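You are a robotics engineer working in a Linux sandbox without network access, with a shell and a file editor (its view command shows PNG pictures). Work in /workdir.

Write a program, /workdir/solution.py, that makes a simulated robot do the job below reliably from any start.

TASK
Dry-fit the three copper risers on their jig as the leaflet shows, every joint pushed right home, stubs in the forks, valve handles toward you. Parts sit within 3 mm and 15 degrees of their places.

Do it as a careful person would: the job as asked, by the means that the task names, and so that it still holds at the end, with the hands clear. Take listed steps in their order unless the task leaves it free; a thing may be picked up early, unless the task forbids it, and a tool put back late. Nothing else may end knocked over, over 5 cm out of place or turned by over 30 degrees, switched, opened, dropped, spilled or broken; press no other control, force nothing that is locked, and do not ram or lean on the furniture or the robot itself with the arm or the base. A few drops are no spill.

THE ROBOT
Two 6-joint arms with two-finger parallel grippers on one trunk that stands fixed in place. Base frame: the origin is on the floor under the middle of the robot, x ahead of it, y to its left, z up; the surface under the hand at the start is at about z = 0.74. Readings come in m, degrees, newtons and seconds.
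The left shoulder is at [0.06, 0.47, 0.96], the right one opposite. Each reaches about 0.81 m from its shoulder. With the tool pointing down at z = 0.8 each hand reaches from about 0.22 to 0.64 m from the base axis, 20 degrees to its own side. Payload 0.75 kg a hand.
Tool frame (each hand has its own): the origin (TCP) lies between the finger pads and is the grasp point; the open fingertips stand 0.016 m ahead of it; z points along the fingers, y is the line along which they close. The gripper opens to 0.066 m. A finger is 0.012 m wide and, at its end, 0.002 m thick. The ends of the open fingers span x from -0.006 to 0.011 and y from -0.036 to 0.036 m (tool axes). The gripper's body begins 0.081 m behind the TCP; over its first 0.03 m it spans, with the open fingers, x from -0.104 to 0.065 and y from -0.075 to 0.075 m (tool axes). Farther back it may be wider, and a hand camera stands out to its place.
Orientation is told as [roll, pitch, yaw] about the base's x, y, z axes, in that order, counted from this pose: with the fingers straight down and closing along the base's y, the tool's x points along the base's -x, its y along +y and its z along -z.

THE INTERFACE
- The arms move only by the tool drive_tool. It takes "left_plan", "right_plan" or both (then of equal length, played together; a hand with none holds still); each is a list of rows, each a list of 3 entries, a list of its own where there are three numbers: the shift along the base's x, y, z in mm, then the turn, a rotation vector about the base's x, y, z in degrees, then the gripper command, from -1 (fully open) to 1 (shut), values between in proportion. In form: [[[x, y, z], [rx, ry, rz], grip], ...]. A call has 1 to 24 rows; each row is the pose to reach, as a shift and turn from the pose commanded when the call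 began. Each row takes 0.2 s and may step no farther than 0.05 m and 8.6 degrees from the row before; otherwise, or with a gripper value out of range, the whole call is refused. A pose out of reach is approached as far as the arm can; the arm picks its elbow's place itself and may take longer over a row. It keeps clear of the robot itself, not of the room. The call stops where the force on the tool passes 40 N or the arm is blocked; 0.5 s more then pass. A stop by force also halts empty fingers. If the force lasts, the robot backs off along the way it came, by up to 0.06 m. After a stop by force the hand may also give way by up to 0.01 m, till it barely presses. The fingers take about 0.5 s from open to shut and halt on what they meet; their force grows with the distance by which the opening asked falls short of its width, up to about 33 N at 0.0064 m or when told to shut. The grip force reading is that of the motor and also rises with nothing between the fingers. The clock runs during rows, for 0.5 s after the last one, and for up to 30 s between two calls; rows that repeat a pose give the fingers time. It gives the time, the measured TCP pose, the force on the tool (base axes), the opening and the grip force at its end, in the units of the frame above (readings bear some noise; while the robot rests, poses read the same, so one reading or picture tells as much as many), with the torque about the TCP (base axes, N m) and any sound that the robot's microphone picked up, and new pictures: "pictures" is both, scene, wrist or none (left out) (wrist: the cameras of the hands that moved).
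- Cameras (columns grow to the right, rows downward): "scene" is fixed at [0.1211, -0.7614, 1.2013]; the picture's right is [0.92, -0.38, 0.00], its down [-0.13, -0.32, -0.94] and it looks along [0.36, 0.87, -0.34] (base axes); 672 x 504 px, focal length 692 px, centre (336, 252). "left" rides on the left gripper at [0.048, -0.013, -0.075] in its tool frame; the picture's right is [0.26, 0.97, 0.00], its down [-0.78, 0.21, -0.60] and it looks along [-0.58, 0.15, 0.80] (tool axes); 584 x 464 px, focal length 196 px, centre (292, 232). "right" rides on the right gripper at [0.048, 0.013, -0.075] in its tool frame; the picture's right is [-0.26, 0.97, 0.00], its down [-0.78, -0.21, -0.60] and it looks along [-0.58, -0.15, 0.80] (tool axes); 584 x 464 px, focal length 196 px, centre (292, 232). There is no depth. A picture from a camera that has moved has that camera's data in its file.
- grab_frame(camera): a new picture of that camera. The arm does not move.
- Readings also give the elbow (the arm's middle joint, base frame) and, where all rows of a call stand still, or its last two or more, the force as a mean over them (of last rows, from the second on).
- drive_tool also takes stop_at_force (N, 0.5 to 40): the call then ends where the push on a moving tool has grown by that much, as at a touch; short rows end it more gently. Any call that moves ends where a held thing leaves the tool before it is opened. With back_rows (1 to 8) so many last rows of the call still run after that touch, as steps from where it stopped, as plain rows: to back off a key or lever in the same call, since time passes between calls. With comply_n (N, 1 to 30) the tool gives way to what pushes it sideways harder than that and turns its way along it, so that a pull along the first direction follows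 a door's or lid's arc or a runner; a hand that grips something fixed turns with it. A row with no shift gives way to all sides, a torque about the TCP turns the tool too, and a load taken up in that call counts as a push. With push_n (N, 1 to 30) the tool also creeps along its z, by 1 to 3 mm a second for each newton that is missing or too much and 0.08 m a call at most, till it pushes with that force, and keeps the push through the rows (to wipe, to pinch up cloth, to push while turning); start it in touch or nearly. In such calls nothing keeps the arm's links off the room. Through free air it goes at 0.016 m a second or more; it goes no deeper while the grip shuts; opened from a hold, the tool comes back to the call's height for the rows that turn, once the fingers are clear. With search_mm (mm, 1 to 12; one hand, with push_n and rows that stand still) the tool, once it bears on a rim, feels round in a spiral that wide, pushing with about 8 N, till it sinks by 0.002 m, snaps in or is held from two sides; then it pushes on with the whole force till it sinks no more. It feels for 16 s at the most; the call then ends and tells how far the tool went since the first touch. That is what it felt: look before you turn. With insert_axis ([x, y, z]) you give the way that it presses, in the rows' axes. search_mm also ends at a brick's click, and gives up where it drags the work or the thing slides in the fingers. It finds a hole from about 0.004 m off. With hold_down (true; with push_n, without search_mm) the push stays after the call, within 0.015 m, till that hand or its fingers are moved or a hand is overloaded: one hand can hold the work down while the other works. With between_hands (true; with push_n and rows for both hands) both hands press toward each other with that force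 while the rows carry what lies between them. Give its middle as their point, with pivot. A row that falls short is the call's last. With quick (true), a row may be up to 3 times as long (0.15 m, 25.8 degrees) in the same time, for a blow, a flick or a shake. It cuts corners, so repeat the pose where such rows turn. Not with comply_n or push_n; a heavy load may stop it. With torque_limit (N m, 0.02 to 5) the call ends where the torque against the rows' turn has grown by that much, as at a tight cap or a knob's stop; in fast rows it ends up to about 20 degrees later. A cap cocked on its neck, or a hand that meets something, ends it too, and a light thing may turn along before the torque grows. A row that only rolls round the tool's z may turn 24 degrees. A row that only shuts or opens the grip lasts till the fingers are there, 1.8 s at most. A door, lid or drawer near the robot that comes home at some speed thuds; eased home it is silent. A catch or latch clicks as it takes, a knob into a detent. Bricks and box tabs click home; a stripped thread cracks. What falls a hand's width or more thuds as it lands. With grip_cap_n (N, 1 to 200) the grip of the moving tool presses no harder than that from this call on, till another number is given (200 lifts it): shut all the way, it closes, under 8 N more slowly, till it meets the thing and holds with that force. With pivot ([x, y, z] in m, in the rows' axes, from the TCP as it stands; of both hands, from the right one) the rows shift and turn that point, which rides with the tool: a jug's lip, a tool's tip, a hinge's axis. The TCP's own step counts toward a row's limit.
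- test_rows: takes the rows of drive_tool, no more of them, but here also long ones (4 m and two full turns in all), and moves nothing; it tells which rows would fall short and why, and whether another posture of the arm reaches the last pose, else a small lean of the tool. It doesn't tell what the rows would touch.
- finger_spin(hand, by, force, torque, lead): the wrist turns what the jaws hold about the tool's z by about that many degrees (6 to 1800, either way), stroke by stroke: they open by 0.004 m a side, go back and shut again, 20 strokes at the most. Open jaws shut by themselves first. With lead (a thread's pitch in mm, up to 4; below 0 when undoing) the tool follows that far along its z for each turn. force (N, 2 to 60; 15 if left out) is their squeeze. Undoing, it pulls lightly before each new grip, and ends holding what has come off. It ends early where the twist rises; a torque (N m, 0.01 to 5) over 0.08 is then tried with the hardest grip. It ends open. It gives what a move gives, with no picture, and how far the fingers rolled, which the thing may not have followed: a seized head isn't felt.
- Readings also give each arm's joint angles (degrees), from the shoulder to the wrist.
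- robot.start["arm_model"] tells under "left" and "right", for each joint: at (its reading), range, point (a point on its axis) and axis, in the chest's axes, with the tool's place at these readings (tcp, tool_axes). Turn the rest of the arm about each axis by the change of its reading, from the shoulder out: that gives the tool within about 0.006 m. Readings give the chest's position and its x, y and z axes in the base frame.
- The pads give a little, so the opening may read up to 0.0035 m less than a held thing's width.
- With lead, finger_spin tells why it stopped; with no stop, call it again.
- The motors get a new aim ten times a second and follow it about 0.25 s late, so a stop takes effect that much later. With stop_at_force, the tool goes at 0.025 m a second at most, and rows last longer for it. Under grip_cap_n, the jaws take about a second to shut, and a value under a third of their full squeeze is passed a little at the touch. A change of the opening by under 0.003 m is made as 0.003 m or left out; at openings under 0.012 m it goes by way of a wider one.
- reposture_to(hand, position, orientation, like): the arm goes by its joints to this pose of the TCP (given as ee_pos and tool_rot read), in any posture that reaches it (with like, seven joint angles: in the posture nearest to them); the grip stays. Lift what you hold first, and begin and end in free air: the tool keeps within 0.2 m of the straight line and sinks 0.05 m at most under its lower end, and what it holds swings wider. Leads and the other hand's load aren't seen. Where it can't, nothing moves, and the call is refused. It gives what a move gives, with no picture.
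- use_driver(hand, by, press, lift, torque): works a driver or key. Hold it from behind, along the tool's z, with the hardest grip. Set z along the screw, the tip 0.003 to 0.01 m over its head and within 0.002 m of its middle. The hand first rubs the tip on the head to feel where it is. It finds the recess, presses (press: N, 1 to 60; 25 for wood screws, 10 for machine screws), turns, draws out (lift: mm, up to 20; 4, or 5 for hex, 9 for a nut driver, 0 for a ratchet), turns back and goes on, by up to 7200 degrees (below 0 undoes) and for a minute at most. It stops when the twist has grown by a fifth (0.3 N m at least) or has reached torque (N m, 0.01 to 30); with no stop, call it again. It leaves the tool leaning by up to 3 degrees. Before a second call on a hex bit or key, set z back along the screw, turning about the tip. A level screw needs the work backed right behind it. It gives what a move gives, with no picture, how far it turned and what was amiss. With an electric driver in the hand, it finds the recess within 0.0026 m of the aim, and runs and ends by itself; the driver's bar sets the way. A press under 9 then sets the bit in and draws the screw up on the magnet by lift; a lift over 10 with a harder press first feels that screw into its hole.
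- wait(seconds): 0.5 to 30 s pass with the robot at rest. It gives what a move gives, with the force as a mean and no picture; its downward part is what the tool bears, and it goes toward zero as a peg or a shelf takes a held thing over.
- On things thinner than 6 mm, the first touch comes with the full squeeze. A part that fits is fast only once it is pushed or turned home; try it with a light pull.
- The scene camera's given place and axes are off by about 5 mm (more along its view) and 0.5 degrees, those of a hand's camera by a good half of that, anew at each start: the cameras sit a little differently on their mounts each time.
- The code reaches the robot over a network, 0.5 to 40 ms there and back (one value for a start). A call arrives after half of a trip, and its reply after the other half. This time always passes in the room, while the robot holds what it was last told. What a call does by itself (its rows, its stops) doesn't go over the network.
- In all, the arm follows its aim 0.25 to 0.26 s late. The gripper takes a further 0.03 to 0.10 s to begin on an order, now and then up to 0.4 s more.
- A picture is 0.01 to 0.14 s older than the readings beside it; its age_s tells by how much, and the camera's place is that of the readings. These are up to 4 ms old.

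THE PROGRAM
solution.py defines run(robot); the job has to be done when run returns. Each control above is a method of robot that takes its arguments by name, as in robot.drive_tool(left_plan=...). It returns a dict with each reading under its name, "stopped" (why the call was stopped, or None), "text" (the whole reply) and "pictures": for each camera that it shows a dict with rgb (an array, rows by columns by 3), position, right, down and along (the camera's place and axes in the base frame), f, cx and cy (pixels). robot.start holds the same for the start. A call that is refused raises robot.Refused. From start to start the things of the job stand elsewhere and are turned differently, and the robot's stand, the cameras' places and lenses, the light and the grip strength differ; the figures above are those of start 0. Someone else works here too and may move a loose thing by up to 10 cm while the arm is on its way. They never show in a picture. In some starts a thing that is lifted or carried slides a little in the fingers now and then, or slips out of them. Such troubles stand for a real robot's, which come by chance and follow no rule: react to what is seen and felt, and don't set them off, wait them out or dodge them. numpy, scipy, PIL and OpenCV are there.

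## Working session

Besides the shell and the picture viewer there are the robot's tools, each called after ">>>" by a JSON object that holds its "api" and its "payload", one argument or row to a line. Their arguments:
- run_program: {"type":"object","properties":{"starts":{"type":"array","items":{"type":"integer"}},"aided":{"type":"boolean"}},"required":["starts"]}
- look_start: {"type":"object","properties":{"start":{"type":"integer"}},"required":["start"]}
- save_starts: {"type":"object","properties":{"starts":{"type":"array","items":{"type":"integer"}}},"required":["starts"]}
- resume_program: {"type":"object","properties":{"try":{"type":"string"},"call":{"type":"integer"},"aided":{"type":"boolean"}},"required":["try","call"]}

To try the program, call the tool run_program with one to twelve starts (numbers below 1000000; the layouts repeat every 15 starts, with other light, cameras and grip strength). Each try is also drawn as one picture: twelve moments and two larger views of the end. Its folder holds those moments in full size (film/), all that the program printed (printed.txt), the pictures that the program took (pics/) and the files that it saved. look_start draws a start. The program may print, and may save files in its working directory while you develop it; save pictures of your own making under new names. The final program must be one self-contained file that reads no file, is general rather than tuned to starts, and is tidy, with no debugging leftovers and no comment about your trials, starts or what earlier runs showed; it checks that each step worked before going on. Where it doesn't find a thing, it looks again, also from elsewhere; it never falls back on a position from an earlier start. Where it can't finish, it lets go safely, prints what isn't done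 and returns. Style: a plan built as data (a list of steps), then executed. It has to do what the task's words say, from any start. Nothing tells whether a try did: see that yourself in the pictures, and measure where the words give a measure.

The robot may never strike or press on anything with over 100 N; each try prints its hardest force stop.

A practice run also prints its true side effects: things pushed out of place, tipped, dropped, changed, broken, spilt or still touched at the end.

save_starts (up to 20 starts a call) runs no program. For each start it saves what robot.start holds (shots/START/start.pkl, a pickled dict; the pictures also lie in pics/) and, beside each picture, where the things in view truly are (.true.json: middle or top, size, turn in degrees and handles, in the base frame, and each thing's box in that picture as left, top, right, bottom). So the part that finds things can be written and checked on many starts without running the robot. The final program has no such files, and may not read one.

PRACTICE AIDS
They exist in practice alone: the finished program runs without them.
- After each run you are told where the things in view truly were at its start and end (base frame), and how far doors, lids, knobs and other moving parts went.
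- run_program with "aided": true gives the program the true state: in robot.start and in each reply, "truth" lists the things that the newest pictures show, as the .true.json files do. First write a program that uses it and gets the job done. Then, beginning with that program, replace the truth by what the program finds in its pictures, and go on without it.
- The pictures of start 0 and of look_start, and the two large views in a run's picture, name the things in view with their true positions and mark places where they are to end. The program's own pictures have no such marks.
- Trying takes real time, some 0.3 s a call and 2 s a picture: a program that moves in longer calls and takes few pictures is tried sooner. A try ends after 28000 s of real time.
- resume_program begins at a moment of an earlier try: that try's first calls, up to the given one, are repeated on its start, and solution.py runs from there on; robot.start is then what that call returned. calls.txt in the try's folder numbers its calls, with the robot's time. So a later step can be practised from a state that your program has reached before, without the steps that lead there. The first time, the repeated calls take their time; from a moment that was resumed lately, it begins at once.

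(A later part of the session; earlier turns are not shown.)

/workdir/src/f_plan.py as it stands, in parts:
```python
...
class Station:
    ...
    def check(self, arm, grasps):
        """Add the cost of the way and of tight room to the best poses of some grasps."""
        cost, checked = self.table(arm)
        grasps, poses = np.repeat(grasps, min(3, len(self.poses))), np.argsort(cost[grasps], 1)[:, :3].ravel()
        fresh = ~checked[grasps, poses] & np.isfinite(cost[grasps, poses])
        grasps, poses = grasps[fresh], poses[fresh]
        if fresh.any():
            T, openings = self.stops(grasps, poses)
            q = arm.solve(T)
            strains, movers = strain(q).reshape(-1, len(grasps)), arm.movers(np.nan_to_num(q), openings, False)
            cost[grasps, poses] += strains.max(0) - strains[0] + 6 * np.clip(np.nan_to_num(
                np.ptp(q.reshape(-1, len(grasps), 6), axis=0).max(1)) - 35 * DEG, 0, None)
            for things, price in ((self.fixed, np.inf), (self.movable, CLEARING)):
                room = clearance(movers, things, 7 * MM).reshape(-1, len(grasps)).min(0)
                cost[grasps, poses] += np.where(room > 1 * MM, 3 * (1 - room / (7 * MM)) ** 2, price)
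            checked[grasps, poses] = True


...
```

```bash
cd /workdir; cat tmp/p1.py dev/ghost.py dev/rig.py dev/lab.py dev/sv.py build.py; cat solution.py
```

```text
import sys; sys.path.insert(0,'/workdir/dev')
from ghost import *
t=time.time()
for k,v in KINDS.items(): print(k,len(v.grasps),v.joining.min().round(1),end='; ')
print(time.time()-t)
for n in map(int,sys.argv[1:]):
    j=worldn(n); print('layout',n,j.jig.T[:2,3]); j.loose,loose=[],j.loose
    for step in PLAN:
        t=time.time(); part=next(p for p in loose if p.name==step.part)
        m=choose_grasp(j.arms,[j.target(part,step,j.built_before(step))],part.shape.joining)
        print('  ',step.riser,m and told(j,part,m),m and (m.arm.solve(m.visits[0].tool)/DEG).round(),f'{time.time()-t:.1f}s')
from rig import *
def worldn(n):
    "a planner with the parts found in layout n"
    j0,V,P,T=load(f'/workdir/tmp/sv{n}.pkl'); w=load(f'/workdir/tmp/w{n}.pkl')
    j=Job.__new__(Job); j.arms=w.arms; j.left,j.right=w.arms; j.mounted={}; j.places={}; j.furnish(w.jig.T,P); j.loose=w.parts
    if n==1:
        k=KINDS['blue valve']; j.loose.append(Thing('blue valve',k,j.bench@frame(turn(2,1.),(-.264,.27,0))@k.rests[0]))
    return j
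def rel(j,p): return (apply(inv(j.jig.T),p)/MM).round().astype(int).tolist()
def tool(T):
    z=T[:3,2]; az=np.arctan2(z[1],z[0]); tilt=np.arccos(-z[2]); R=leaning(az,tilt,0).T@T[:3,:3]
    return f"az{az/DEG:.0f}/t{tilt/DEG:.0f}/r{np.arctan2(R[1,0],R[0,0])/DEG:.0f}"
def told(j,part,m):
    g=m.grasp
    return f"{part.name}@{rel(j,part.middle)[:2]} {m.arm.name[0].upper()} c{m.cost:.1f} hold{(g.middle/MM).round().astype(int).tolist()} d{norm(g.middle-g.tool[:3,3])/MM:.0f} "+' > '.join(tool(v.tool) for v in m.visits)+''.join(f' BLOCK {b.name}' for v in m.visits for b in v.blockers)
import pickle,sys,time,traceback,os
import numpy as np, cv2
import sol
from sol import *
np.set_printoptions(suppress=True,linewidth=220,precision=2)
SHAPES={**KINDS,**{k:v for k,v in vars(sol).items() if isinstance(v,Shape)},**{f'n{i}':v for i,v in enumerate(NEIGHBOURS)},'f0':FINGERS[0],'f1':FINGERS[1]}
NAMES={id(v):k for k,v in SHAPES.items()}
def dump(o,f):
    class P(pickle.Pickler):
        def persistent_id(s,x): return 'robot' if isinstance(x,Spy) else NAMES.get(id(x))
    with open(f,'wb') as h: P(h).dump(o)
def load(f,robot=None):
    class U(pickle.Unpickler):
        def persistent_load(s,k): return robot if k=='robot' else SHAPES.get(k,PLINTH)
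    with open(f,'rb') as h: o=U(h).load()
    for x in (o if isinstance(o,tuple) else [o]):
        if isinstance(x,Body): x.robot=robot
    return o
def _state(v): return {k:x for k,x in v.__dict__.items() if k not in('tones','unscreened')}
Thing.landmark=property(lambda t:t.name in('jig','flange'),lambda t,v:None)
View.__getstate__=_state
class Spy:
    "logs every call"
    def __init__(s,robot):
        s.robot=robot; s.Refused=robot.Refused; s.start=robot.start; s.t0=time.time()
        s.n=0; s.last=s.start; s.seen=s.start.get('truth',[]); s.out=open('exp.txt','w'); s.log=[]
    def __getattr__(s,name):
        def call(**k):
            r=getattr(s.robot,name)(**k); s.n+=1; s.seen=r.get('truth') or s.seen
            s.log.append((name,k,{a:b for a,b in r.items() if a!='pictures'}))
            if 'left_ee_pos' in r: s.last=r
            snd=[l for l in r['text'].split('\n') if any(w in l for w in ('sound','click','thud','heard','stopped','reach','left the'))]
            if snd: s.say('   !!',snd)
            return r
        return call
    def say(s,*a): print(f'[{s.n} {time.time()-s.t0:.0f}s]',*a,file=s.out,flush=True)
    def truth(s,name,p):
        T=[t for t in s.seen if name in t['name']]
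        if not T: return None
        t=min(T,key=lambda t:np.linalg.norm(np.array(t['centre'])-p)); return t['centre'],t['tilt'],t['yaw']
    def save(s,o,name): dump(o,f'{name}.pkl'); s.say('checkpoint',name)
    def close(s): pickle.dump(s.log,open('log.pkl','wb')); s.out.close()
def draw(v,things,scale=2,col=(0,255,255)):
    im=cv2.resize(v.rgb[...,::-1],None,fx=scale,fy=scale,interpolation=cv2.INTER_CUBIC)
    for t in things:
        e=(t.landmark or isinstance(t.shape,Kind)) and v.edges(t,things,1,1.5*MM)
        if e:
            for u in ((v.pixels(e[0])+.5)*scale).astype(int): im[u[1],u[0]]=col
    return im
def crop(v,things,P,size=130,scale=4):
    u=np.clip(v.pixels(P).astype(int)-size//2,0,[584-size,464-size])*scale
    return draw(v,things,scale)[u[1]:u[1]+size*scale,u[0]:u[0]+size*scale]
def sheet(ims,cols,out='/workdir/tmp/m.png',scale=1):
    ims=list(ims)
    while len(ims)%cols: ims.append(np.zeros_like(ims[0]))
    cv2.imwrite(out,cv2.resize(np.vstack([np.hstack(ims[i:i+cols]) for i in range(0,len(ims),cols)]),None,fx=scale,fy=scale,interpolation=cv2.INTER_AREA))
def full(v,things,scale=1.3):
    im=cv2.resize(v.rgb[...,::-1],None,fx=scale,fy=scale,interpolation=cv2.INTER_CUBIC)
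    for t in things:
        e=(t.landmark or isinstance(t.shape,Kind)) and v.edges(t,things,1,2.5*MM)
        if e:
            for u in ((v.pixels(e[0])+.5)*scale).astype(int): im[u[1]:u[1]+2,u[0]:u[0]+2]=(255,255,0) if t.landmark else (255,0,255)
    return im
from rig import *
TN={'medium cut':'medium tube','long cut':'long tube','short cut':'short tube','tee':'tee','elbow':'elbow','end cap':'cap','red-':'red valve','blue-':'blue valve','arrester':'arrester'}
def kind_of(t): return next(v for k,v in TN.items() if k in t['name'])
def truth_parts(T):
    out=[]
    for t in T:
        n=kind_of(t); k=KINDS[n]; c=np.array(t['centre']); yaw=t['yaw']*DEG
        R=turn(2,yaw+{'long tube':90,'tee':180,'elbow':225,'red valve':90,'blue valve':90}.get(n,0)*DEG)@k.rests[0][:3,:3]
        out.append(Thing(n,k,frame(R,c-R@k.middle)))
    return out
def mate(name,base,j):
    z={'flange':COLLAR,'medium tube':65,'long tube':95,'short tube':45,'tee':50,'valve':49}
    if name=='long tube':
        leg,h=(25,25) if base.name=='tee' else (LEG,LEG)
        return base.T@frame(turn(1,-np.pi/2),np.array([SOCKET-leg,0,h])*MM)
    T=base.T@shift((next(v for k,v in z.items() if k in base.name)-SOCKET)*MM*Z)
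    if name!='cap': T[:3,:3]=swing(j.jig.T[:3,2],T[:3,2])@j.jig.T[:3,:3]
    return T
def rel(part,seat):
    T=inv(seat)@part.T; return T[:3,3]/MM-[0,0,SOCKET],(to_rotvec(T[:3,:3]) if not part.shape.round else np.r_[np.cross(Z,T[:3,2])[:2],0])/DEG
def measure(j,arm,part,base,wide=1.,views=None,tag=None):
    "fits part and base; returns seat in the arm's own terms"
    V=views or [j.look(arm),j.look(j.other(arm))]; T0=V[0].T; tool=arm.pose(); b0=base.T
    lever=apply(tool,9*MM*Z)-part.T[:3,3]
    loose={part:spread(tool[:3,:3],np.array([2,1,2])*wide,np.array([2,3,2])*wide,lever),base:spread(np.eye(3),.5,.3) if 'flange' in base.name else spread(np.eye(3),(1.5,1.5,.7),(2,2,.1 if base.shape.round else 4))}
    r=fit(V,[t for t in j.things() if t.name not in('furniture',) and (t not in j.parts or t in loose)],loose)
    back=T0@inv(V[0].T); out=rel(part,mate(part.name,base,j))
    j.robot.say('  measure',tag,*out,'share',np.array([r[part][0],r[base][0]]),'sd',norm(r[part][1])[:3]/MM,'base moved',twist_between(b0,base.T)[:3]/MM,'cam',twist_between(T0,V[0].T)[:3]/MM)
    if tag: sheet([crop(v,j.things(),part.T[:3,3]) for v in V],len(V),f'{tag}.png'); dump((V,j.things()),f'{tag}.pkl')
    if arm.held: arm.grip=inv(tool)@back@part.T
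    return back@mate(part.name,base,j),V
def merit(kind,lever=1/15,perp=0):
    g=kind.grasps; depth=((g.middle-g.tool[:,:3,3])*g.tool[:,:3,2]).sum(1)
    return norm(g.middle)/MM*lever+(depth>5*MM)*.7+4*g.tool[:,2,1]**2+perp*g.tool[:,2,2]**2
def plan(j,part,seat,m,arms=None):
    th=j.things(part); t=time.time(); S=[j.source(part,th),j.target(part.shape,seat,th)]
    best=choose_grasp(arms or j.arms,S,m)
    if best is None: return None
    c,arm,g,(a,b)=best; G=part.shape.grasps[g]; T=S[1].poses[b]@G.tool
    info=f"cost {c:.1f} {arm.name} hold {G.middle/MM} tool z {T[:3,2]} x {T[:3,0]} q {arm.solve(T)/DEG} pick z {(S[0].poses[a]@G.tool)[:3,2]} {time.time()-t:.1f}s"
    return arm,G,S[0].poses[a],S[1].poses[b],info
def world(j,V,P,seen,at=(.545,0,.758)):
    J=Thing('j',Shape(*JIG.solids,*[Rod(s.a/MM+[0,y,0],s.b/MM+[0,y,0],s.radius*2/MM,s.lines,16) for s in FLANGE.solids for y in (80,0,-80)]),shift(at))
    fit(V,[J],{J:spread(np.eye(3),3,.5)},(),(.3,.08)); j.furnish(J.T,P); j.D=J.T@shift(-np.array(at)); j.parts=truth_parts(seen)
    for p in j.parts: p.T=j.D@p.T
def nearest(j,name,p): return min((t for t in j.parts if t.name==name),key=lambda t:norm(t.middle[:2]-p))
def where(arm,seat):
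    T=inv(seat)@arm.pose()@arm.grip; return np.r_[T[:3,3]/MM-[0,0,SOCKET],np.cross(Z,T[:3,2])[:2]/DEG]
def stir(arm,q,tip,axis,radii,per=6):
    "joint offsets that stir the tip sideways"
    B=np.linalg.svd(axis[None])[2][1:]; J=arm.jacobian(q,tip)
    ease=np.array([.25,0,0,1,1,1]); A=np.vstack([B@J[:3],.3*axis@J[:3],.02*J[3:]])*ease
    M=ease[:,None]*np.linalg.solve(A.T@A+.015**2*np.eye(6),A.T)[:,:2]
    t=np.arange(len(radii))*2*np.pi/per+RNG.uniform(0,7)
    d=(np.c_[np.cos(t),np.sin(t)]*np.array(radii)[:,None])@M.T
    v=np.diff(np.vstack([0*d[:1],d]),axis=0)
    return d+np.clip(v*3,-arm.friction,arm.friction)*(ease>0)
def refresh(j,arm,part,base,seat,wide=.3,tag=None):
    S,V=measure(j,arm,part,base,wide,tag=tag)
    return frame(swing(seat[:3,2],S[:3,2])@seat[:3,:3],S[:3,3])
def align(j,arm,part,base,seat,wide=1,tag=None):
    for k in range(4):
        seat=refresh(j,arm,part,base,seat,wide if k==0 else .3,tag and f'{tag}{k}'); ax=seat[:3,2]; w=where(arm,seat)
        j.settle(arm,shift(15*MM*ax)@seat@inv(arm.grip),arm.grip[:3,3],ax,.45*MM,1.2*MM,4)
        if norm(w[:2])<2.5: break
    j.robot.say('hover',where(arm,seat)); return seat
def shove(j,arm,seat,depth,force,radii=()):
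    ax=seat[:3,2]; tip=arm.grip[:3,3]; w=where(arm,seat)
    q=arm.solve(shift(-(depth+w[2])*MM*ax)@arm.pose())
    aims,_=arm.schedule(q[None],2*MM,(-force*ax,tip))
    if len(radii): aims=np.vstack([aims,aims[-1]+stir(arm,q,tip,ax,np.array(radii)*MM)])
    stop=j.play({arm:np.vstack([aims,aims[-1:]])}); w=where(arm,seat); j.robot.say('   shove',depth,force,len(radii),w,j.robot.last[arm.name+'_wrist_force'],arm.width,stop)
    return w[2]
def relax(j,arm):
    j.play({arm:np.linspace(arm.aim,arm.counted-arm.sag(arm.counted),5)[1:]})
def enter(j,arm,part,base,seat,tag=None):
    for k in range(4):
        seat=align(j,arm,part,base,seat,1 if k==0 else .6,tag if k==0 else None)
        z=shove(j,arm,seat,2.5,1)
        if z>-2: z=shove(j,arm,seat,1,2.5,np.r_[np.linspace(.5,2.2,13),1.6,.8,0])
        if z<-2: return seat
        j.move({arm:arm.line(shift((3-z)*MM*seat[:3,2])@arm.pose())},3*MM,free=False)
    raise Trouble('no entry')
def release(j,arm):
    part=arm.held; arm.held=None; j.set_jaws(arm,min(OPEN,arm.width+GAPE+2*MM)); j.slide(arm,arm.pose()@shift(-BACK_OFF*Z))
def bring(j,part,base,m=None,arms=None):
    s=j.robot; seat=mate(part.name,base,j)
    arm,G,src,seat,info=plan(j,part,seat,merit(part.shape) if m is None else m,arms); s.say(part.name,info)
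    o=j.other(arm); j.go(o,PARK)
    part.T=src; v,share=j.take(arm,part,G); s.say('taken',share,arm.width)
    ax=seat[:3,2]; tool=seat@inv(arm.grip)
    j.go(arm,arm.solve(shift(27*MM*ax)@tool)); j.watch(arm,part,base,seat); s.say('watch'); j.slide(arm,shift(17*MM*ax)@tool,6*MM)
    return arm,seat
class Ghost:
    "kinematic stand-in for the robot"
    def say(s,*a): print(*a)
def ghostly(j):
    j.robot=Ghost()
    def move(paths,pace=0,push=None,free=True):
        for a,p in paths.items():
            a.counted=np.atleast_2d(p)[-1]-a.offset
            if a.held: a.held.T=a.pose()@a.grip
    def jaws(a,o): a.opening=o; a.width=max(o,.016)
    j.move=move; j.set_jaws=jaws; j.look=lambda a:None
def scene(j,extra=(),out='/workdir/tmp/m.png',views=((0,1),(1,2),(0,2)),centre=None,span=.5):
    ims=[]; c=j.jig.T[:3,3]+[-.08,0,.1] if centre is None else centre
    for a,b in views:
        im=np.full((520,520,3),255,np.uint8)
        for t in j.things()+j.left.things()+j.right.things()+list(extra):
            P=apply(t.T,np.vstack([s.surface(.004 if norm(t.shape.half)<.15 else .02) for s in t.shape.solids]) if norm(t.shape.half)<.4 else np.vstack([np.linspace(*e,200) for s in t.shape.solids for e in s.edges]))-c
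            u=(np.c_[P[:,a],-P[:,b]]/span*520+260).astype(int); u=u[((u>=0)&(u<520)).all(1)]
            im[u[:,1],u[:,0]]={'left':(200,0,0),'right':(0,0,200)}.get(t.name,(0,120,0) if t in j.parts else (150,150,150))
        ims.append(im)
    sheet(ims,len(ims),out)

def gauge(j,parts,tag):
    V=[j.look(a) for a in j.arms]
    r=fit(V,[t for t in j.things() if t.name!='furniture'],{p:spread(np.eye(3),1.5,(2,2,.1 if p.shape.round else 5) if abs(p.T[2,2])>.7 else 2) for p in parts})
    for p in parts:
        T=inv(j.jig.T)@p.T; j.robot.say('  gauge',p.name,T[:3,3]/MM,T[:3,2]/DEG,'yaw',round(np.arctan2(T[1,0],T[0,0])/DEG,1),round(r[p][0],2),j.robot.truth({v:k for k,v in TN.items()}[p.name],p.middle))
    sheet([crop(v,j.things(),parts[-1].middle,240,2) for v in V],2,tag+'.png'); dump((V,j.things()),f'{tag}.pkl')
def finish(j,arm,part,base,seat,tag,chain,forces=(3,6)):
    seat=enter(j,arm,part,base,seat,tag)
    for f in forces: shove(j,arm,seat,12,f,[.6,.8,.8,.8,.6,0])
    relax(j,arm); j.robot.say('relaxed',where(arm,seat)); refresh(j,arm,part,base,seat,1,tag+'_in')
    release(j,arm); gauge(j,chain+[part],tag+'_out'); j.robot.save(j,tag+'_done')

def facts(s,y=.08): return ' '.join(f"{t['name'][-4:]}({t['centre'][0]*1e3:.0f},{t['centre'][1]*1e3:.0f},{t['centre'][2]*1e3:.0f} t{t['tilt']} y{t['yaw']:.0f})" for t in s.seen if abs(t['centre'][1]-y)<.02 and t['centre'][2]>.79)
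def ease(j,arm,poses,force,radii=(),pace=2*MM):
    ax=poses[-1][:3,2]; tip=arm.grip[:3,3]
    q=arm.solve(np.array(poses[1:])@inv(poses[0])@arm.pose())
    aims,_=arm.schedule(q,pace,None if force is None else (-force*ax,tip))
    if len(radii): aims=np.vstack([aims,aims[-1]+stir(arm,q[-1],tip,ax,np.array(radii)*MM)])
    stop=j.play({arm:np.vstack([aims,aims[-1:]])})
    T=inv(j.jig.T)@arm.pose()@arm.grip
    j.robot.say('   ease',force,T[:3,3]/MM,T[1:3,2]/DEG,j.robot.last[arm.name+'_wrist_force'],stop or '',facts(j.robot))
def lying(j,like,p,pitch,yaw=0):
    ax=j.jig.T[:3,:3]@unit(np.array([-1,yaw*DEG,pitch*DEG]))
    return frame(swing(like[:3,2],ax)@like[:3,:3],apply(j.jig.T,np.array(p)*MM))
def ortho(v,c,size=.09,px=380,things=()):
    "picture projected on the upright plane through c that faces the camera"
    n=unit((v.eye-c)*(1,1,0)); r=np.cross(Z,n); u,w=grid(*[np.linspace(-size/2,size/2,px)]*2)
    big=draw(v,things,4); im=sample(big,(v.pixels(c+w[:,None]*r-u[:,None]*Z)+.5)*4-.5).reshape(px,px,3).copy()
    for k in range(-4,5):
        a=int((k*.01/size+.5)*px); cv2.line(im,(0,a),(12,a),(255,255,255)); cv2.line(im,(a,px-12),(a,px),(255,255,255))
    cv2.putText(im,f'el{np.arcsin(unit(v.eye-c)[2])/DEG:.0f} az{np.arctan2(n[1],n[0])/DEG:.0f} d{norm(v.eye-c)*1e3:.0f}',(15,15),0,.5,(255,255,255)); return im

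import sol
def _note(j,arm,part,base,attempt,out,aside): j.robot.say(f'  look {attempt} out {out/MM:.1f} aside {aside/MM:.1f} bias',(apply(arm.bias,part.T[:3,3])-part.T[:3,3])/MM,facts(j.robot,part.T[1,3])); sheet([crop(v,j.things(),part.T[:3,3],140,3) for v in j.robot.views[-2:]],2,f'{j.robot.n:03d}_{part.name[:5]}.png')
def _trace(j,arm,mouth,tag): j.robot.say('   ',tag,((arm.pose()@arm.grip)[:3,3]-mouth)/MM,facts(j.robot,mouth[1]))
sol.note=_note; sol.trace=_trace
_look=Job.look
def look(j,arm):
    v=_look(j,arm); j.robot.views=getattr(j.robot,'__dict__').get('views',[])[-3:]+[v]; return v
Job.look=look
def upgrade(j):
    j.places=getattr(j,'places',{}); j.jig.landmark=True
    for f in j.flanges.values(): f.landmark=True; f.name='flange'
def mount(j,part,base,arm=None,seat=None):
    s=j.robot; place=(j.places.get(base,base.T))@outlet(base.name,part.name)
    if arm is None:
        r=plan(j,part,place,merit(part.shape))
        if r is None: raise Trouble('no plan '+part.name)
        arm,G,src,seat,info=r; s.say(part.name,info)
        j.go(j.other(arm),PARK); part.T=src; v,share=j.take(arm,part,G); s.say('taken',share,arm.width)
        j.go(arm,arm.solve(shift(27*MM*seat[:3,2])@seat@inv(arm.grip))); j.watch(arm,part,base,seat); j.slide(arm,shift(18*MM*seat[:3,2])@seat@inv(arm.grip),6*MM)
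    j.join(arm,part,base,seat); release(j,arm); j.places[part]=place
    V=[j.look(a) for a in j.arms]; L=j.riser_near(base); r=fit(V,j.things(),L)
    for p in L: s.say('  gauge',p.name,twist_between(j.places[p],p.T)/[MM,MM,MM,DEG,DEG,DEG],round(r[p][0],2))
    s.say(facts(s,place[1,3])); s.save(j,f'{s.n:03d}'); return part
from lab import *
import glob
AT={**{k:(.545,0) for k in (0,6,7,8,10)},1:(.545,.1),3:(.545,-.05),2:(.595,.1),4:(.595,0),11:(.595,-.1),12:(.595,0),13:(.595,0),14:(.595,0),5:(.645,.05),9:(.645,-.05)}
def survey(n):
    return load(sorted(glob.glob(f'/workdir/runs/02[67]_start{n}/survey.pkl'))[-1])
import glob,sys
s=''.join(open(f).read() for f in sorted(glob.glob('/workdir/src/[a-z]_*.py')))
open('/workdir/dev/sol.py','w').write(s)
if 'final' in sys.argv: open('/workdir/solution.py','w').write(s)
import sys; sys.path.insert(0,'/workdir/dev')
from rig import *
def run(robot):
    s=Spy(robot); j=Job(s)
    try:
        V=j.photograph(); s.say('photos',time.strftime('%T'))
        P=calibrate(j.arms,V); s.say(len(P))
        T={(t['name'],round(t['centre'][0],2),round(t['centre'][1],2)):t for r in [s.start]+[l[2] for l in s.log] for t in r.get('truth') or []}
        s.save((j,V,P,list(T.values())),'survey')
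    finally: s.close()
```

```bash
cd /workdir; sed -i 's/np.argsort(cost\[grasps\], 1)\[:, :3\]/np.argsort(cost[grasps], 1, "stable")[:, :3]/' src/f_plan.py; python3 build.py; OMP_NUM_THREADS=1 timeout 300 python3 tmp/p1.py 6 9
```

```text
medium tube 756 1.2; long tube 1232 1.6; short tube 540 1.1; tee 3628 1.9; elbow 3052 2.0; cap 108 1.8; red valve 1520 0.8; blue valve 1520 0.8; arrester 432 2.0; 4.496034860610962
layout 6 [0.54 0.  ]
   cold medium tube@[-89, 218] L c4.6 hold[0, 0, 45] d8 az-89/t50/r0 [-33.  61.  50. -54.  52.  85.] 3.5s
   hot medium tube@[-89, 218] L c2.0 hold[0, 0, 31] d2 az-83/t60/r0 [-25.  53.  75. -82.  48. 117.] 0.5s
   return medium tube@[-89, 218] R c1.9 hold[0, 0, 31] d2 az84/t60/r-0 [  25.   55.   73.   81.   49. -116.] 0.4s
   cold tee@[-255, -85] L c2.9 hold[0, 0, 44] d2 az-14/t60/r0 [-53.  49.  70.  78.  34. -98.] 0.1s
   hot tee@[-255, -85] L c2.9 hold[0, 0, 44] d2 az16/t60/r0 [ -54.   51.   67.   69.   60. -106.] 0.1s
   return elbow@[-165, -19] R c3.4 hold[-22, 0, 28] d12 az1/t30/r0 [ 48.  43.  68. -28.  51.  61.] 0.1s
   cold long tube@[-55, -190] L c4.0 hold[0, 0, 61] d2 az1/t30/r-180 [-57.  52.  53.  29.  61. 112.] 0.9s
   hot long tube@[-55, -190] L c4.0 hold[0, 0, 61] d2 az1/t30/r-180 [-52.  38.  80.  32.  48. 109.] 0.8s
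   return long tube@[-55, -190] R c3.5 hold[0, 0, 54] d8 az1/t20/r-180 [  49.   40.   70.  -18.   57. -124.] 0.6s
   cold cap@[-112, -26] L c3.1 hold[0, 0, 8] d2 az1/t20/r-180 [-56.  51.  52.  18.  67. 117.] 0.3s
   hot cap@[-112, -26] L c3.1 hold[0, 0, 8] d2 az1/t10/r-179 [-48.  40.  70.   9.  63. 128.] 0.3s
   return cap@[-112, -26] R c3.1 hold[0, 0, 8] d2 az1/t10/r-179 [  49.   40.   70.   -8.   63. -129.] 0.3s
   cold short tube@[-108, 277] L c2.0 hold[0, 0, 32] d2 az-17/t60/r0 [-53.  45.  72.  76.  31. -93.] 1.2s
   hot short tube@[-108, 277] L c2.0 hold[0, 0, 32] d2 az-89/t80/r0 [-21.  51.  74. -94.  66. 124.] 1.1s
   cold blue valve@[-262, 51] L c1.2 hold[0, 0, 7] d2 az1/t60/r0 [-57.  53.  55.  66.  53. -90.] 0.0s
   hot red valve@[-159, -104] L c1.2 hold[0, 0, 7] d2 az1/t60/r0 [ -52.   40.   81.   77.   45. -104.] 0.0s
   cold arrester@[-156, 130] L c2.0 hold[0, 0, 33] d2 az1/t80/r0 [ -59.   51.   61.   91.   58. -109.] 0.1s
   hot arrester@[-156, 130] L c2.0 hold[0, 0, 33] d2 az1/t80/r0 [ -54.   38.   85.  102.   55. -124.] 0.1s
layout 9 [ 0.64 -0.06]
   cold medium tube@[-89, 219] R c9.3 hold[0, 0, 52] d12 az65/t50/r180 [ 27.  62.  45.  47.  40. 113.] 1.9s
   hot medium tube@[-89, 219] L c6.5 hold[0, 0, 59] d12 az-66/t70/r0 [-28.  66.  49. -91.  36. 106.] 0.6s
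   return medium tube@[-89, 219] R c3.1 hold[0, 0, 24] d12 az71/t70/r-0 [  16.   64.   62.   92.   51. -120.] 1.1s
   cold tee@[-261, -180] R c2.9 hold[0, 0, 44] d2 az14/t60/r-0 [ 42.  55.  59. -69.  25.  82.] 0.0s
   hot tee@[-261, -180] L c3.2 hold[0, 0, 44] d2 az-16/t60/r-0 [-44.  60.  47.  60.  28. -71.] 0.0s
   return elbow@[-132, 25] R c3.4 hold[-22, 0, 28] d12 az-1/t30/r-0 [ 36.  52.  51. -22.  54.  46.] 0.1s
   cold long tube@[46, -222] R c4.3 hold[0, 0, 61] d2 az9/t31/r-168 [  44.   54.   49.  -22.   53. -124.] 0.4s
   hot long tube@[46, -222] L c4.8 hold[0, 0, 61] d8 az-8/t41/r171 [-49.  55.  50.  35.  48. 112.] 0.5s
   return long tube@[46, -222] R c3.5 hold[0, 0, 54] d8 az-1/t20/r180 [  37.   48.   56.  -14.   61. -137.] 0.5s
   cold cap@[-215, -54] R c3.1 hold[0, 0, 8] d2 az-1/t30/r180 [  48.   52.   53.  -27.   57. -121.] 0.2s
   hot cap@[-215, -54] L c3.2 hold[0, 0, 8] d2 az-11/t31/r168 [-48.  54.  49.  23.  54. 121.] 0.2s
   return cap@[-215, -54] R c3.1 hold[0, 0, 8] d2 az-1/t10/r179 [  37.   48.   56.   -7.   69. -140.] 0.2s
   cold short tube@[-210, -112] R c2.0 hold[0, 0, 32] d2 az11/t60/r-0 [ 43.  53.  56. -64.  30.  77.] 0.4s
   hot short tube@[-210, -112] L c2.1 hold[0, 0, 32] d2 az-49/t80/r0 [ -33.   56.   64. -142.   25.  148.] 0.3s
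   cold blue valve@[-205, 83] R c1.3 hold[0, 0, 20] d2 az14/t70/r-0 [ 43.  50.  64. -95.  26. 106.] 0.0s
   hot red valve@[-174, -211] L c1.4 hold[0, 0, 20] d2 az-16/t70/r-0 [-45.  56.  54.  85.  27. -95.] 0.0s
   cold arrester@[-177, 230] R c2.0 hold[0, 0, 33] d2 az5/t80/r-0 [  46.   51.   60. -100.   40.  111.] 0.1s
   hot arrester@[-177, 230] L c2.0 hold[0, 0, 33] d2 az-61/t80/r0 [ -29.   53.   57. -103.   32.  112.] 0.1s
```

```bash
cd /workdir; ls runs | tr '\n' ' '; echo; for r in runs/023* runs/024* runs/025*; do echo == $r; ls $r | tr '\n' ' '; echo; done; cat runs/025*/exp.txt | cut -c1-230 | head -90
```

```text
002_start2 003_start6 004_start6 005_start6 006_start6 007_start6 008_start6 009_start6 010_start6 011_start6 012_start6 013_start6 014_start6 015_start6 016_start6 017_start6 018_start6 019_start6 020_start6 021_start6 022_start6 023_start6 024_start6 025_start6 026_start0 026_start1 026_start2 026_start3 026_start4 026_start5 026_start7 027_start10 027_start11 027_start12 027_start13 027_start14 027_start6 027_start8 027_start9 
== runs/023_start6
calls.txt exp.txt film film.png h0.pkl h0.png h2.pkl h2.png h3.pkl h3.png h5.pkl h5.png log.pkl pics printed.txt solution.py 
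== runs/024_start6
calls.txt exp.txt film film.png log.pkl pics printed.txt solution.py views.pkl 
== runs/025_start6
002_long .png 012_long .png 015_long .png 021_long .png 024_long .png 027_long .png 030_long .png 038_long .png 041_long .png 044_long .png 054_long .png 057_long .png 060_long .png 066_long .png calls.txt exp.txt film film.png log.pkl pics printed.txt solution.py 
[2 2s]   look 0 out 17.1 aside 0.7 bias [ 0.28  2.21 -0.64] tube(545,80,800 t0 y118)  tee(537,80,845 t0 y-91) tube(468,82,845 t90 y86)
[7 12s]     peck [ 3.56 -0.25  0.3 ] tube(545,80,801 t0 y118)  tee(538,80,845 t1 y-90) tube(475,79,846 t90 y91)
[8 15s]     push [12.98  3.23  0.51] tube(546,80,801 t3 y118)  tee(541,80,846 t3 y-91) tube(484,81,846 t90 y90)
[9 19s]     home [14.17  4.99  0.34] tube(547,80,801 t4 y118)  tee(542,79,846 t3 y-93) tube(485,81,847 t91 y89)
[10 22s]     rest [ 9.82  3.52 -0.17] tube(545,80,801 t1 y120)  tee(537,79,846 t1 y-90) tube(481,80,845 t89 y88)
[12 24s]   look 1 out 2.8 aside 4.4 bias [ 0.37  1.2  -0.2 ] tube(545,80,801 t1 y120)  tee(537,79,846 t1 y-90) tube(481,80,845 t89 y88)
[15 29s]   look 2 out 16.2 aside 3.6 bias [1.04 1.09 0.35] tube(545,80,800 t0 y120)  tee(537,80,845 t0 y-87) tube(469,80,845 t89 y88)
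[21 40s]   look 3 out 13.4 aside 0.7 bias [0.54 0.85 0.3 ] tube(545,80,800 t0 y120)  tee(537,80,845 t0 y-87) tube(471,79,846 t89 y92)
[24 45s]   look 4 out 13.4 aside 0.9 bias [-0.18  0.25  1.08] tube(545,80,800 t0 y120)  tee(537,80,845 t0 y-87) tube(470,79,845 t89 y91)
[27 50s]   look 5 out 13.5 aside 1.1 bias [-0.7   0.1   1.08] tube(545,80,800 t0 y120)  tee(537,80,845 t0 y-87) tube(469,79,846 t89 y92)
[30 54s]   look 6 out 15.7 aside 1.7 bias [-0.23  0.58  0.49] tube(545,80,800 t0 y120)  tee(537,80,845 t0 y-87) tube(468,78,845 t89 y92)
[33 61s]     peck [ 2.64 -0.23  0.49] tube(545,80,800 t0 y120)  tee(537,80,845 t0 y-87) tube(473,78,846 t91 y93)
[34 64s]     push [7.75 6.09 0.49] tube(547,80,801 t4 y120)  tee(543,79,846 t5 y-90) tube(478,81,847 t91 y91)
[35 67s]     home [ 8.98  9.69 -0.67] tube(547,80,801 t5 y121)  tee(544,79,847 t8 y-88) tube(479,81,847 t90 y88)
[36 73s]     rest [ 6.77  5.38 -2.  ] tube(547,80,801 t3 y121)  tee(542,80,847 t5 y-88) tube(477,80,845 t88 y89)
[38 74s]   look 7 out 6.6 aside 5.5 bias [-0.37  0.22  0.59] tube(547,80,801 t3 y121)  tee(542,80,847 t5 y-88) tube(477,80,845 t88 y89)
[41 80s]   look 8 out 13.3 aside 2.7 bias [-0.67  0.1   1.09] tube(545,80,800 t0 y121)  tee(537,80,845 t0 y-87) tube(469,80,845 t89 y90)
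[44 84s]   look 9 out 13.9 aside 2.1 bias [-0.95  0.14  0.72] tube(545,80,800 t0 y121)  tee(537,80,845 t0 y-87) tube(468,79,845 t89 y90)
[49 94s]     peck [ 2.99 -0.02  0.95] tube(545,80,800 t0 y121)  tee(537,80,845 t0 y-87) tube(472,78,846 t92 y94)
[50 97s]     push [9.18 5.32 0.7 ] tube(547,80,801 t4 y121)  tee(543,79,846 t5 y-89) tube(478,80,847 t92 y92)
[51 100s]     home [10.49  9.57  0.35] tube(547,80,801 t5 y122)  tee(545,79,847 t8 y-88) tube(480,81,848 t91 y90)
[52 104s]     rest [ 7.85  4.97 -0.89] tube(546,80,801 t3 y122)  tee(542,80,846 t5 y-88) tube(477,79,845 t91 y92)
[54 106s]   look 10 out 6.9 aside 6.0 bias [-0.69 -0.02  1.13] tube(546,80,801 t3 y122)  tee(541,80,846 t5 y-88) tube(477,79,845 t91 y92)
[57 112s]   look 11 out 13.0 aside 6.2 bias [-0.55  0.49  0.82] tube(545,80,800 t0 y122)  tee(537,80,845 t0 y-89) tube(469,78,846 t91 y92)
[60 116s]   look 12 out 15.5 aside 5.4 bias [-0.    0.59  0.36] tube(545,80,800 t0 y122)  tee(537,80,845 t0 y-89) tube(467,79,847 t91 y93)
[66 128s]   look 13 out 14.6 aside 1.1 bias [0.03 0.85 0.57] tube(545,80,800 t0 y122)  tee(537,80,845 t0 y-89) tube(467,77,846 t92 y95)
[71 140s]     peck [ 1.64 -0.96  0.53] tube(545,80,800 t0 y122)  tee(537,80,845 t0 y-89) tube(471,77,847 t93 y97)
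```

```bash
cd /workdir; cat runs/024_start6/solution.py; cat runs/024_start6/exp.txt | cut -c1-230 | head -90; cat runs/025_start6/solution.py
```

```text
import sys; sys.path.insert(0,'/workdir/dev')
from lab import *
def run(robot):
    s=Spy(robot); j=load('/workdir/tmp/j6.pkl',s); out=[]
    try:
        fork=Thing('fork',KINDS['cap'],j.jig.T@shift([-.048,-.04,.075]))
        for p,azs in ((nearest(j,'blue valve',[0,0]),(60,-120,150,-30)),(nearest(j,'red valve',[0,0]),(90,-90,180)),(nearest(j,'arrester',[.36,.21]),(180,120,-120)),(nearest(j,'cap',[.433,-.026]),(180,-130)),(fork,(180,160))):
            for az in azs:
                w=np.array([np.cos(az*DEG),np.sin(az*DEG),.15]); c=apply(p.T,p.shape.middle*Z); probes=c+RNG.uniform(-.012,.012,(20,3))
                arm=j.left if (c+.1*w)[1]>-.02 else j.right
                if norm(j.other(arm).q-PARK)>.1: j.go(j.other(arm),PARK)
                q=viewpoint(arm,probes,j.obstacles(arm),j.things(p),lambda way:20*norm(way-w)**2,(.1,.15))
                if q is None: continue
                try: j.go(arm,q)
                except Trouble as e: s.say(e); continue
                v=j.look(arm); out.append((p,v)); s.say(p.name,az,unit(v.eye-c))
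        s.save((j,out),'views')
    finally: s.close()
[3 9s] blue valve 60 [0.41 0.77 0.49]
[8 24s] blue valve -120 [-0.27 -0.89  0.35]
[13 38s] blue valve 150 [-0.35  0.83  0.43]
[16 47s] blue valve -30 [ 0.7  -0.39  0.6 ]
[19 56s] red valve 90 [-0.11  0.97  0.22]
[24 68s] red valve -90 [ 0.05 -0.93  0.35]
[27 76s] red valve 180 [-0.92 -0.15  0.37]
[31 87s] arrester 180 [-0.91 -0.04  0.42]
[31 91s] the left arm finds no clear way
[33 97s] arrester -120 [-0.49 -0.82  0.28]
[37 108s] cap 180 [-0.9   0.15  0.41]
[39 112s] cap -130 [-0.77 -0.48  0.42]
[41 116s] fork 180 [-1.    0.02  0.08]
[46 127s] fork 160 [-0.92  0.34  0.19]
[46 127s] checkpoint views
import sys; sys.path.insert(0,'/workdir/dev')
from lab import *
def run(robot):
    s=Spy(robot); j,arm,stub,tee,seat=load('/workdir/runs/022_start6/hover.pkl',s); upgrade(j)
    try:
        tube=nearest(j,'medium tube',[.545,.08]); j.places[tube]=j.flanges['hot'].T@outlet('flange',''); j.places[tee]=j.places[tube]@outlet('medium tube','')
        for a,b in zip(j.parts,load('/workdir/tmp/j6.pkl').parts):
            if 'valve' in a.name or a.name=='arrester': a.T=b.T
        place=j.places[tee]@outlet('tee','long tube'); place=frame(swing(seat[:3,2],place[:3,2])@seat[:3,:3],place[:3,3])
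        mount(j,stub,tee,arm,place)
        mount(j,nearest(j,'cap',[.433,-.026]),stub)
        short=mount(j,nearest(j,'short tube',[.437,.276]),tee)
        valve=mount(j,nearest(j,'red valve',[0,0]),short)
        mount(j,nearest(j,'arrester',[.36,.21]),valve)
    finally: s.close()
```

```bash
cd /workdir; cat runs/023_start6/solution.py; cat runs/023_start6/exp.txt | cut -c1-230 | head -90
```

```text
import sys; sys.path.insert(0,'/workdir/dev')
from lab import *
def run(robot):
    s=Spy(robot); j,arm,stub,tee,seat=load('/workdir/runs/022_start6/hover.pkl',s)
    try:
        for p0,p1,rise in ((3,6,2.5),(0,0,0),(5,5,1.5),(2,4,2.5)):
            s.say('TRIAL',p0,p1,rise)
            for k in range(2):
                S,V=measure(j,arm,stub,tee,1 if k==0 else .5,tag=f'h{p0}')
                m=apply(inv(j.jig.T),apply(S,SOCKET*MM*Z))/MM; T=inv(j.jig.T)@tee.T; 
                s.say('mouth',m,'tee yaw',np.arctan2(T[1,0],T[0,0])/DEG,facts(s))
                hover=lying(j,arm.pose()@arm.grip,m+[-2.5,0,0],p0)
                j.settle(arm,hover@inv(arm.grip),arm.grip[:3,3],hover[:3,2],.4*MM,1.2*MM,4)
            ease(j,arm,[hover,lying(j,hover,m+[3,0,0],p0)],.5)
            now=arm.pose()@arm.grip; y=m[1]
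            ease(j,arm,[now,lying(j,now,[-17,y,m[2]+rise*.6],(p0+p1)/2),lying(j,now,[-7,y,m[2]+rise-1],p1)],2)
            for f in (4,7):
                now=arm.pose()@arm.grip; ease(j,arm,[now,lying(j,now,[-5,y,m[2]+rise-1],p1)],f,[.6,.8,.8,.8,.6,0])
            now=arm.pose()@arm.grip; ease(j,arm,[now,lying(j,now,[-12.3,y,m[2]],0)],None)
            now=arm.pose()@arm.grip; ease(j,arm,[now,lying(j,now,[-31,y,m[2]],0)],None)
    finally: s.close()
[0 0s] TRIAL 3 6 2.5
[2 2s]   measure h3 [ 0.43 -0.75  4.73] [-4.85 -0.09  0.  ] share [0.67 0.65] sd [0.14 0.26 0.29] base moved [ 0.51  0.27 -0.16] cam [-0.44 -1.52  0.41]
[2 2s] mouth [-24.33  82.02  85.88] tee yaw 0.18062137336082343 tube(545,80,800 t0 y118)  tee(537,80,845 t0 y-91) tube(468,82,845 t90 y86)
[8 17s]   measure h3 [0.84 0.87 1.38] [-1.53  2.69  0.  ] share [0.67 0.66] sd [0.14 0.27 0.29] base moved [-0.04 -0.55 -0.09] cam [-0.18 -0.63  0.28]
[8 17s] mouth [-24.29  80.46  86.44] tee yaw -0.07632014371443617 tube(545,80,800 t0 y118)  tee(537,80,845 t0 y-91) tube(469,80,847 t92 y91)
[13 28s]    ease 0.5 [-20.01  80.2   86.46] [1.24 2.56] [-6.2, -5.5, 2.1]  tube(545,80,800 t0 y118)  tee(537,80,845 t0 y-89) tube(475,79,847 t93 y91)
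[14 32s]    ease 2 [-8.38 82.09 88.15] [-0.1   6.27] [-9.0, -5.3, 2.2]  tube(546,80,801 t3 y118)  tee(542,81,846 t5 y-89) tube(487,80,852 t97 y94)
[15 36s]    ease 4 [-3.51 80.22 88.81] [0.05 6.2 ] [-7.5, -5.0, 2.2]  tube(547,80,801 t4 y119)  tee(543,80,846 t7 y-88) tube(492,78,853 t97 y94)
[16 40s]    ease 7 [-2.78 79.45 89.21] [0.3  6.03] [-1.0, 3.5, -2.4]  tube(547,80,801 t4 y119)  tee(543,80,846 t7 y-88) tube(492,78,853 t97 y94)
[17 45s]    ease None [-11.22  81.03  87.88] [ 0.06 -0.14] [0.3, 0.5, -1.7]  tube(545,80,801 t0 y119)  tee(537,81,846 t2 y-89) tube(484,79,847 t90 y92)
[18 49s]    ease None [-29.79  80.56  87.43] [0.16 0.06] [2.4, 2.1, -1.5]  tube(545,80,800 t0 y119)  tee(537,80,845 t0 y-90) tube(465,79,846 t90 y92)
[18 49s] TRIAL 0 0 0
[20 51s]   measure h0 [0.94 1.2  6.93] [-0.21  1.74  0.  ] share [0.64 0.68] sd [0.14 0.26 0.29] base moved [ 0.06 -0.21 -0.24] cam [-0.88 -0.88 -0.38]
[20 51s] mouth [-23.63  80.22  86.6 ] tee yaw 0.9747289615728424 tube(545,80,800 t0 y119)  tee(537,80,845 t0 y-90) tube(465,79,846 t90 y92)
[25 59s]   measure h0 [0.97 0.76 3.35] [-0.76  1.19  0.  ] share [0.63 0.68] sd [0.14 0.25 0.29] base moved [ 0.09 -0.02  0.11] cam [-0.93 -0.69  0.01]
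[25 59s] mouth [-23.64  80.18  86.16] tee yaw 0.991047811613411 tube(545,80,800 t0 y119)  tee(537,80,845 t0 y-90) tube(469,79,845 t90 y91)
[30 68s]    ease 0.5 [-20.6   80.25  86.39] [-0.05  0.67] [-7.5, -4.9, 2.1]  tube(545,80,800 t0 y119)  tee(537,80,845 t0 y-89) tube(476,79,845 t90 y91)
[31 71s]    ease 2 [-8.05 81.29 87.54] [-0.09  0.27] [-8.6, -5.9, 3.0]  tube(546,80,801 t2 y119)  tee(540,81,845 t1 y-90) tube(488,80,846 t90 y91)
[32 75s]    ease 4 [-7.13 82.67 87.69] [-0.54  0.18] [-9.9, -5.0, 2.2]  tube(546,80,801 t3 y119)  tee(540,80,846 t1 y-90) tube(489,80,846 t90 y91)
[33 78s]    ease 7 [-6.39 82.22 87.73] [-0.33 -0.01] [-7.4, -1.1, 3.1]  tube(547,80,801 t4 y120)  tee(541,80,846 t1 y-90) tube(489,80,846 t90 y90)
[34 83s]    ease None [-12.65  81.02  86.54] [-0.2   0.18] [0.6, 0.3, -1.1]  tube(545,80,801 t0 y120)  tee(537,80,845 t0 y-89) tube(483,79,845 t90 y91)
[35 87s]    ease None [-30.41  80.1   86.54] [-0.09 -0.1 ] [1.4, 1.0, 0.0]  tube(545,80,800 t0 y120)  tee(537,80,845 t0 y-89) tube(465,79,845 t89 y91)
[35 87s] TRIAL 5 5 1.5
[37 88s]   measure h5 [0.34 0.82 6.79] [-1.5  1.3  0. ] share [0.67 0.67] sd [0.13 0.27 0.29] base moved [ 0.1  -0.02  0.25] cam [-0.61 -0.36 -0.34]
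[37 89s] mouth [-23.92  79.5   86.8 ] tee yaw 1.7241543391483594 tube(545,80,800 t0 y120)  tee(537,80,845 t0 y-89) tube(465,79,845 t89 y91)
[43 101s]   measure h5 [-0.    0.5   2.38] [-1.95  6.42  0.  ] share [0.67 0.69] sd [0.16 0.24 0.3 ] base moved [ 0.07 -0.2   0.06] cam [-0.94 -0.89  0.31]
[43 101s] mouth [-23.48  79.82  86.21] tee yaw 1.9026338189191383 tube(545,80,800 t0 y120)  tee(537,80,845 t0 y-89) tube(470,79,848 t95 y93)
[47 110s]    ease 0.5 [-21.81  79.36  86.41] [0.5  5.23] [-7.1, -6.0, 2.2]  tube(545,80,800 t0 y120)  tee(537,80,845 t0 y-89) tube(474,79,849 t95 y93)
[48 113s]    ease 2 [-10.2   81.06  87.66] [-0.14  5.43] [-7.3, -4.3, 2.7]  tube(546,80,801 t2 y120)  tee(540,79,846 t4 y-89) tube(486,79,850 t95 y92)
[49 116s]    ease 4 [-4.97 79.53 89.19] [-0.07  5.39] [-9.4, -5.1, 3.3]  tube(547,80,801 t4 y120)  tee(542,80,846 t6 y-88) tube(491,78,851 t96 y93)
[50 119s]    ease 7 [-4.5  79.63 88.19] [0.28 5.05] [-8.3, -1.1, 3.1]  tube(547,80,801 t4 y120)  tee(543,80,846 t5 y-89) tube(491,79,851 t95 y93)
[51 125s]    ease None [-12.28  80.13  87.33] [ 0.   -0.09] [2.5, 3.0, -0.9]  tube(545,80,800 t0 y120)  tee(537,80,845 t0 y-90) tube(483,79,845 t90 y91)
[52 129s]    ease None [-30.    79.36  87.45] [ 0.03 -0.19] [2.9, 1.7, -1.1]  tube(545,80,800 t0 y120)  tee(537,80,845 t0 y-90) tube(466,79,845 t90 y91)
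[52 129s] TRIAL 2 4 2.5
[54 131s]   measure h2 [1.31 0.39 6.7 ] [-0.42  1.31  0.  ] share [0.64 0.69] sd [0.13 0.24 0.29] base moved [-0.03  0.18  0.03] cam [-1.21 -0.85  0.1 ]
[54 131s] mouth [-23.41  80.4   86.15] tee yaw 1.1572972212492576 tube(545,80,800 t0 y120)  tee(537,80,845 t0 y-90) tube(466,79,845 t90 y91)
[60 142s]   measure h2 [0.58 0.55 2.96] [-1.62  3.21  0.  ] share [0.66 0.68] sd [0.15 0.26 0.29] base moved [-0.04  0.1  -0.06] cam [-1.03 -0.53 -0.03]
[60 142s] mouth [-23.51  80.02  86.41] tee yaw 1.0121629955203715 tube(545,80,800 t0 y120)  tee(537,80,845 t0 y-90) tube(470,79,847 t91 y91)
[63 149s]    ease 0.5 [-20.85  81.16  86.05] [0.7  2.17] [-6.1, -5.1, 3.3]  tube(546,80,801 t1 y120)  tee(538,80,845 t0 y-90) tube(475,80,846 t92 y91)
[64 153s]    ease 2 [-8.43 79.73 88.03] [0.03 4.33] [-7.2, -4.2, 3.3]  tube(546,80,801 t2 y120)  tee(540,80,846 t3 y-89) tube(488,79,849 t94 y93)
[65 158s]    ease 4 [-5.33 79.95 88.64] [0.02 4.64] [-6.4, -2.5, 2.4]  tube(547,80,801 t4 y121)  tee(542,80,846 t5 y-89) tube(491,79,850 t95 y93)
[66 162s]    ease 7 [-5.09 79.78 87.16] [0.27 4.12] [-1.6, 2.2, 1.7]  tube(547,80,801 t4 y121)  tee(542,80,846 t4 y-89) tube(491,79,849 t94 y92)
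[67 168s]    ease None [-12.82  80.22  87.55] [0.05 0.28] [3.1, 3.2, -1.3]  tube(545,80,800 t0 y121)  tee(537,80,845 t0 y-90) tube(483,79,845 t90 y91)
[68 175s]    ease None [-30.04  79.27  87.08] [0.14 0.06] [-0.3, -1.8, 0.6]  tube(545,80,800 t0 y121)  tee(537,80,845 t0 y-90) tube(466,79,845 t90 y91)
```

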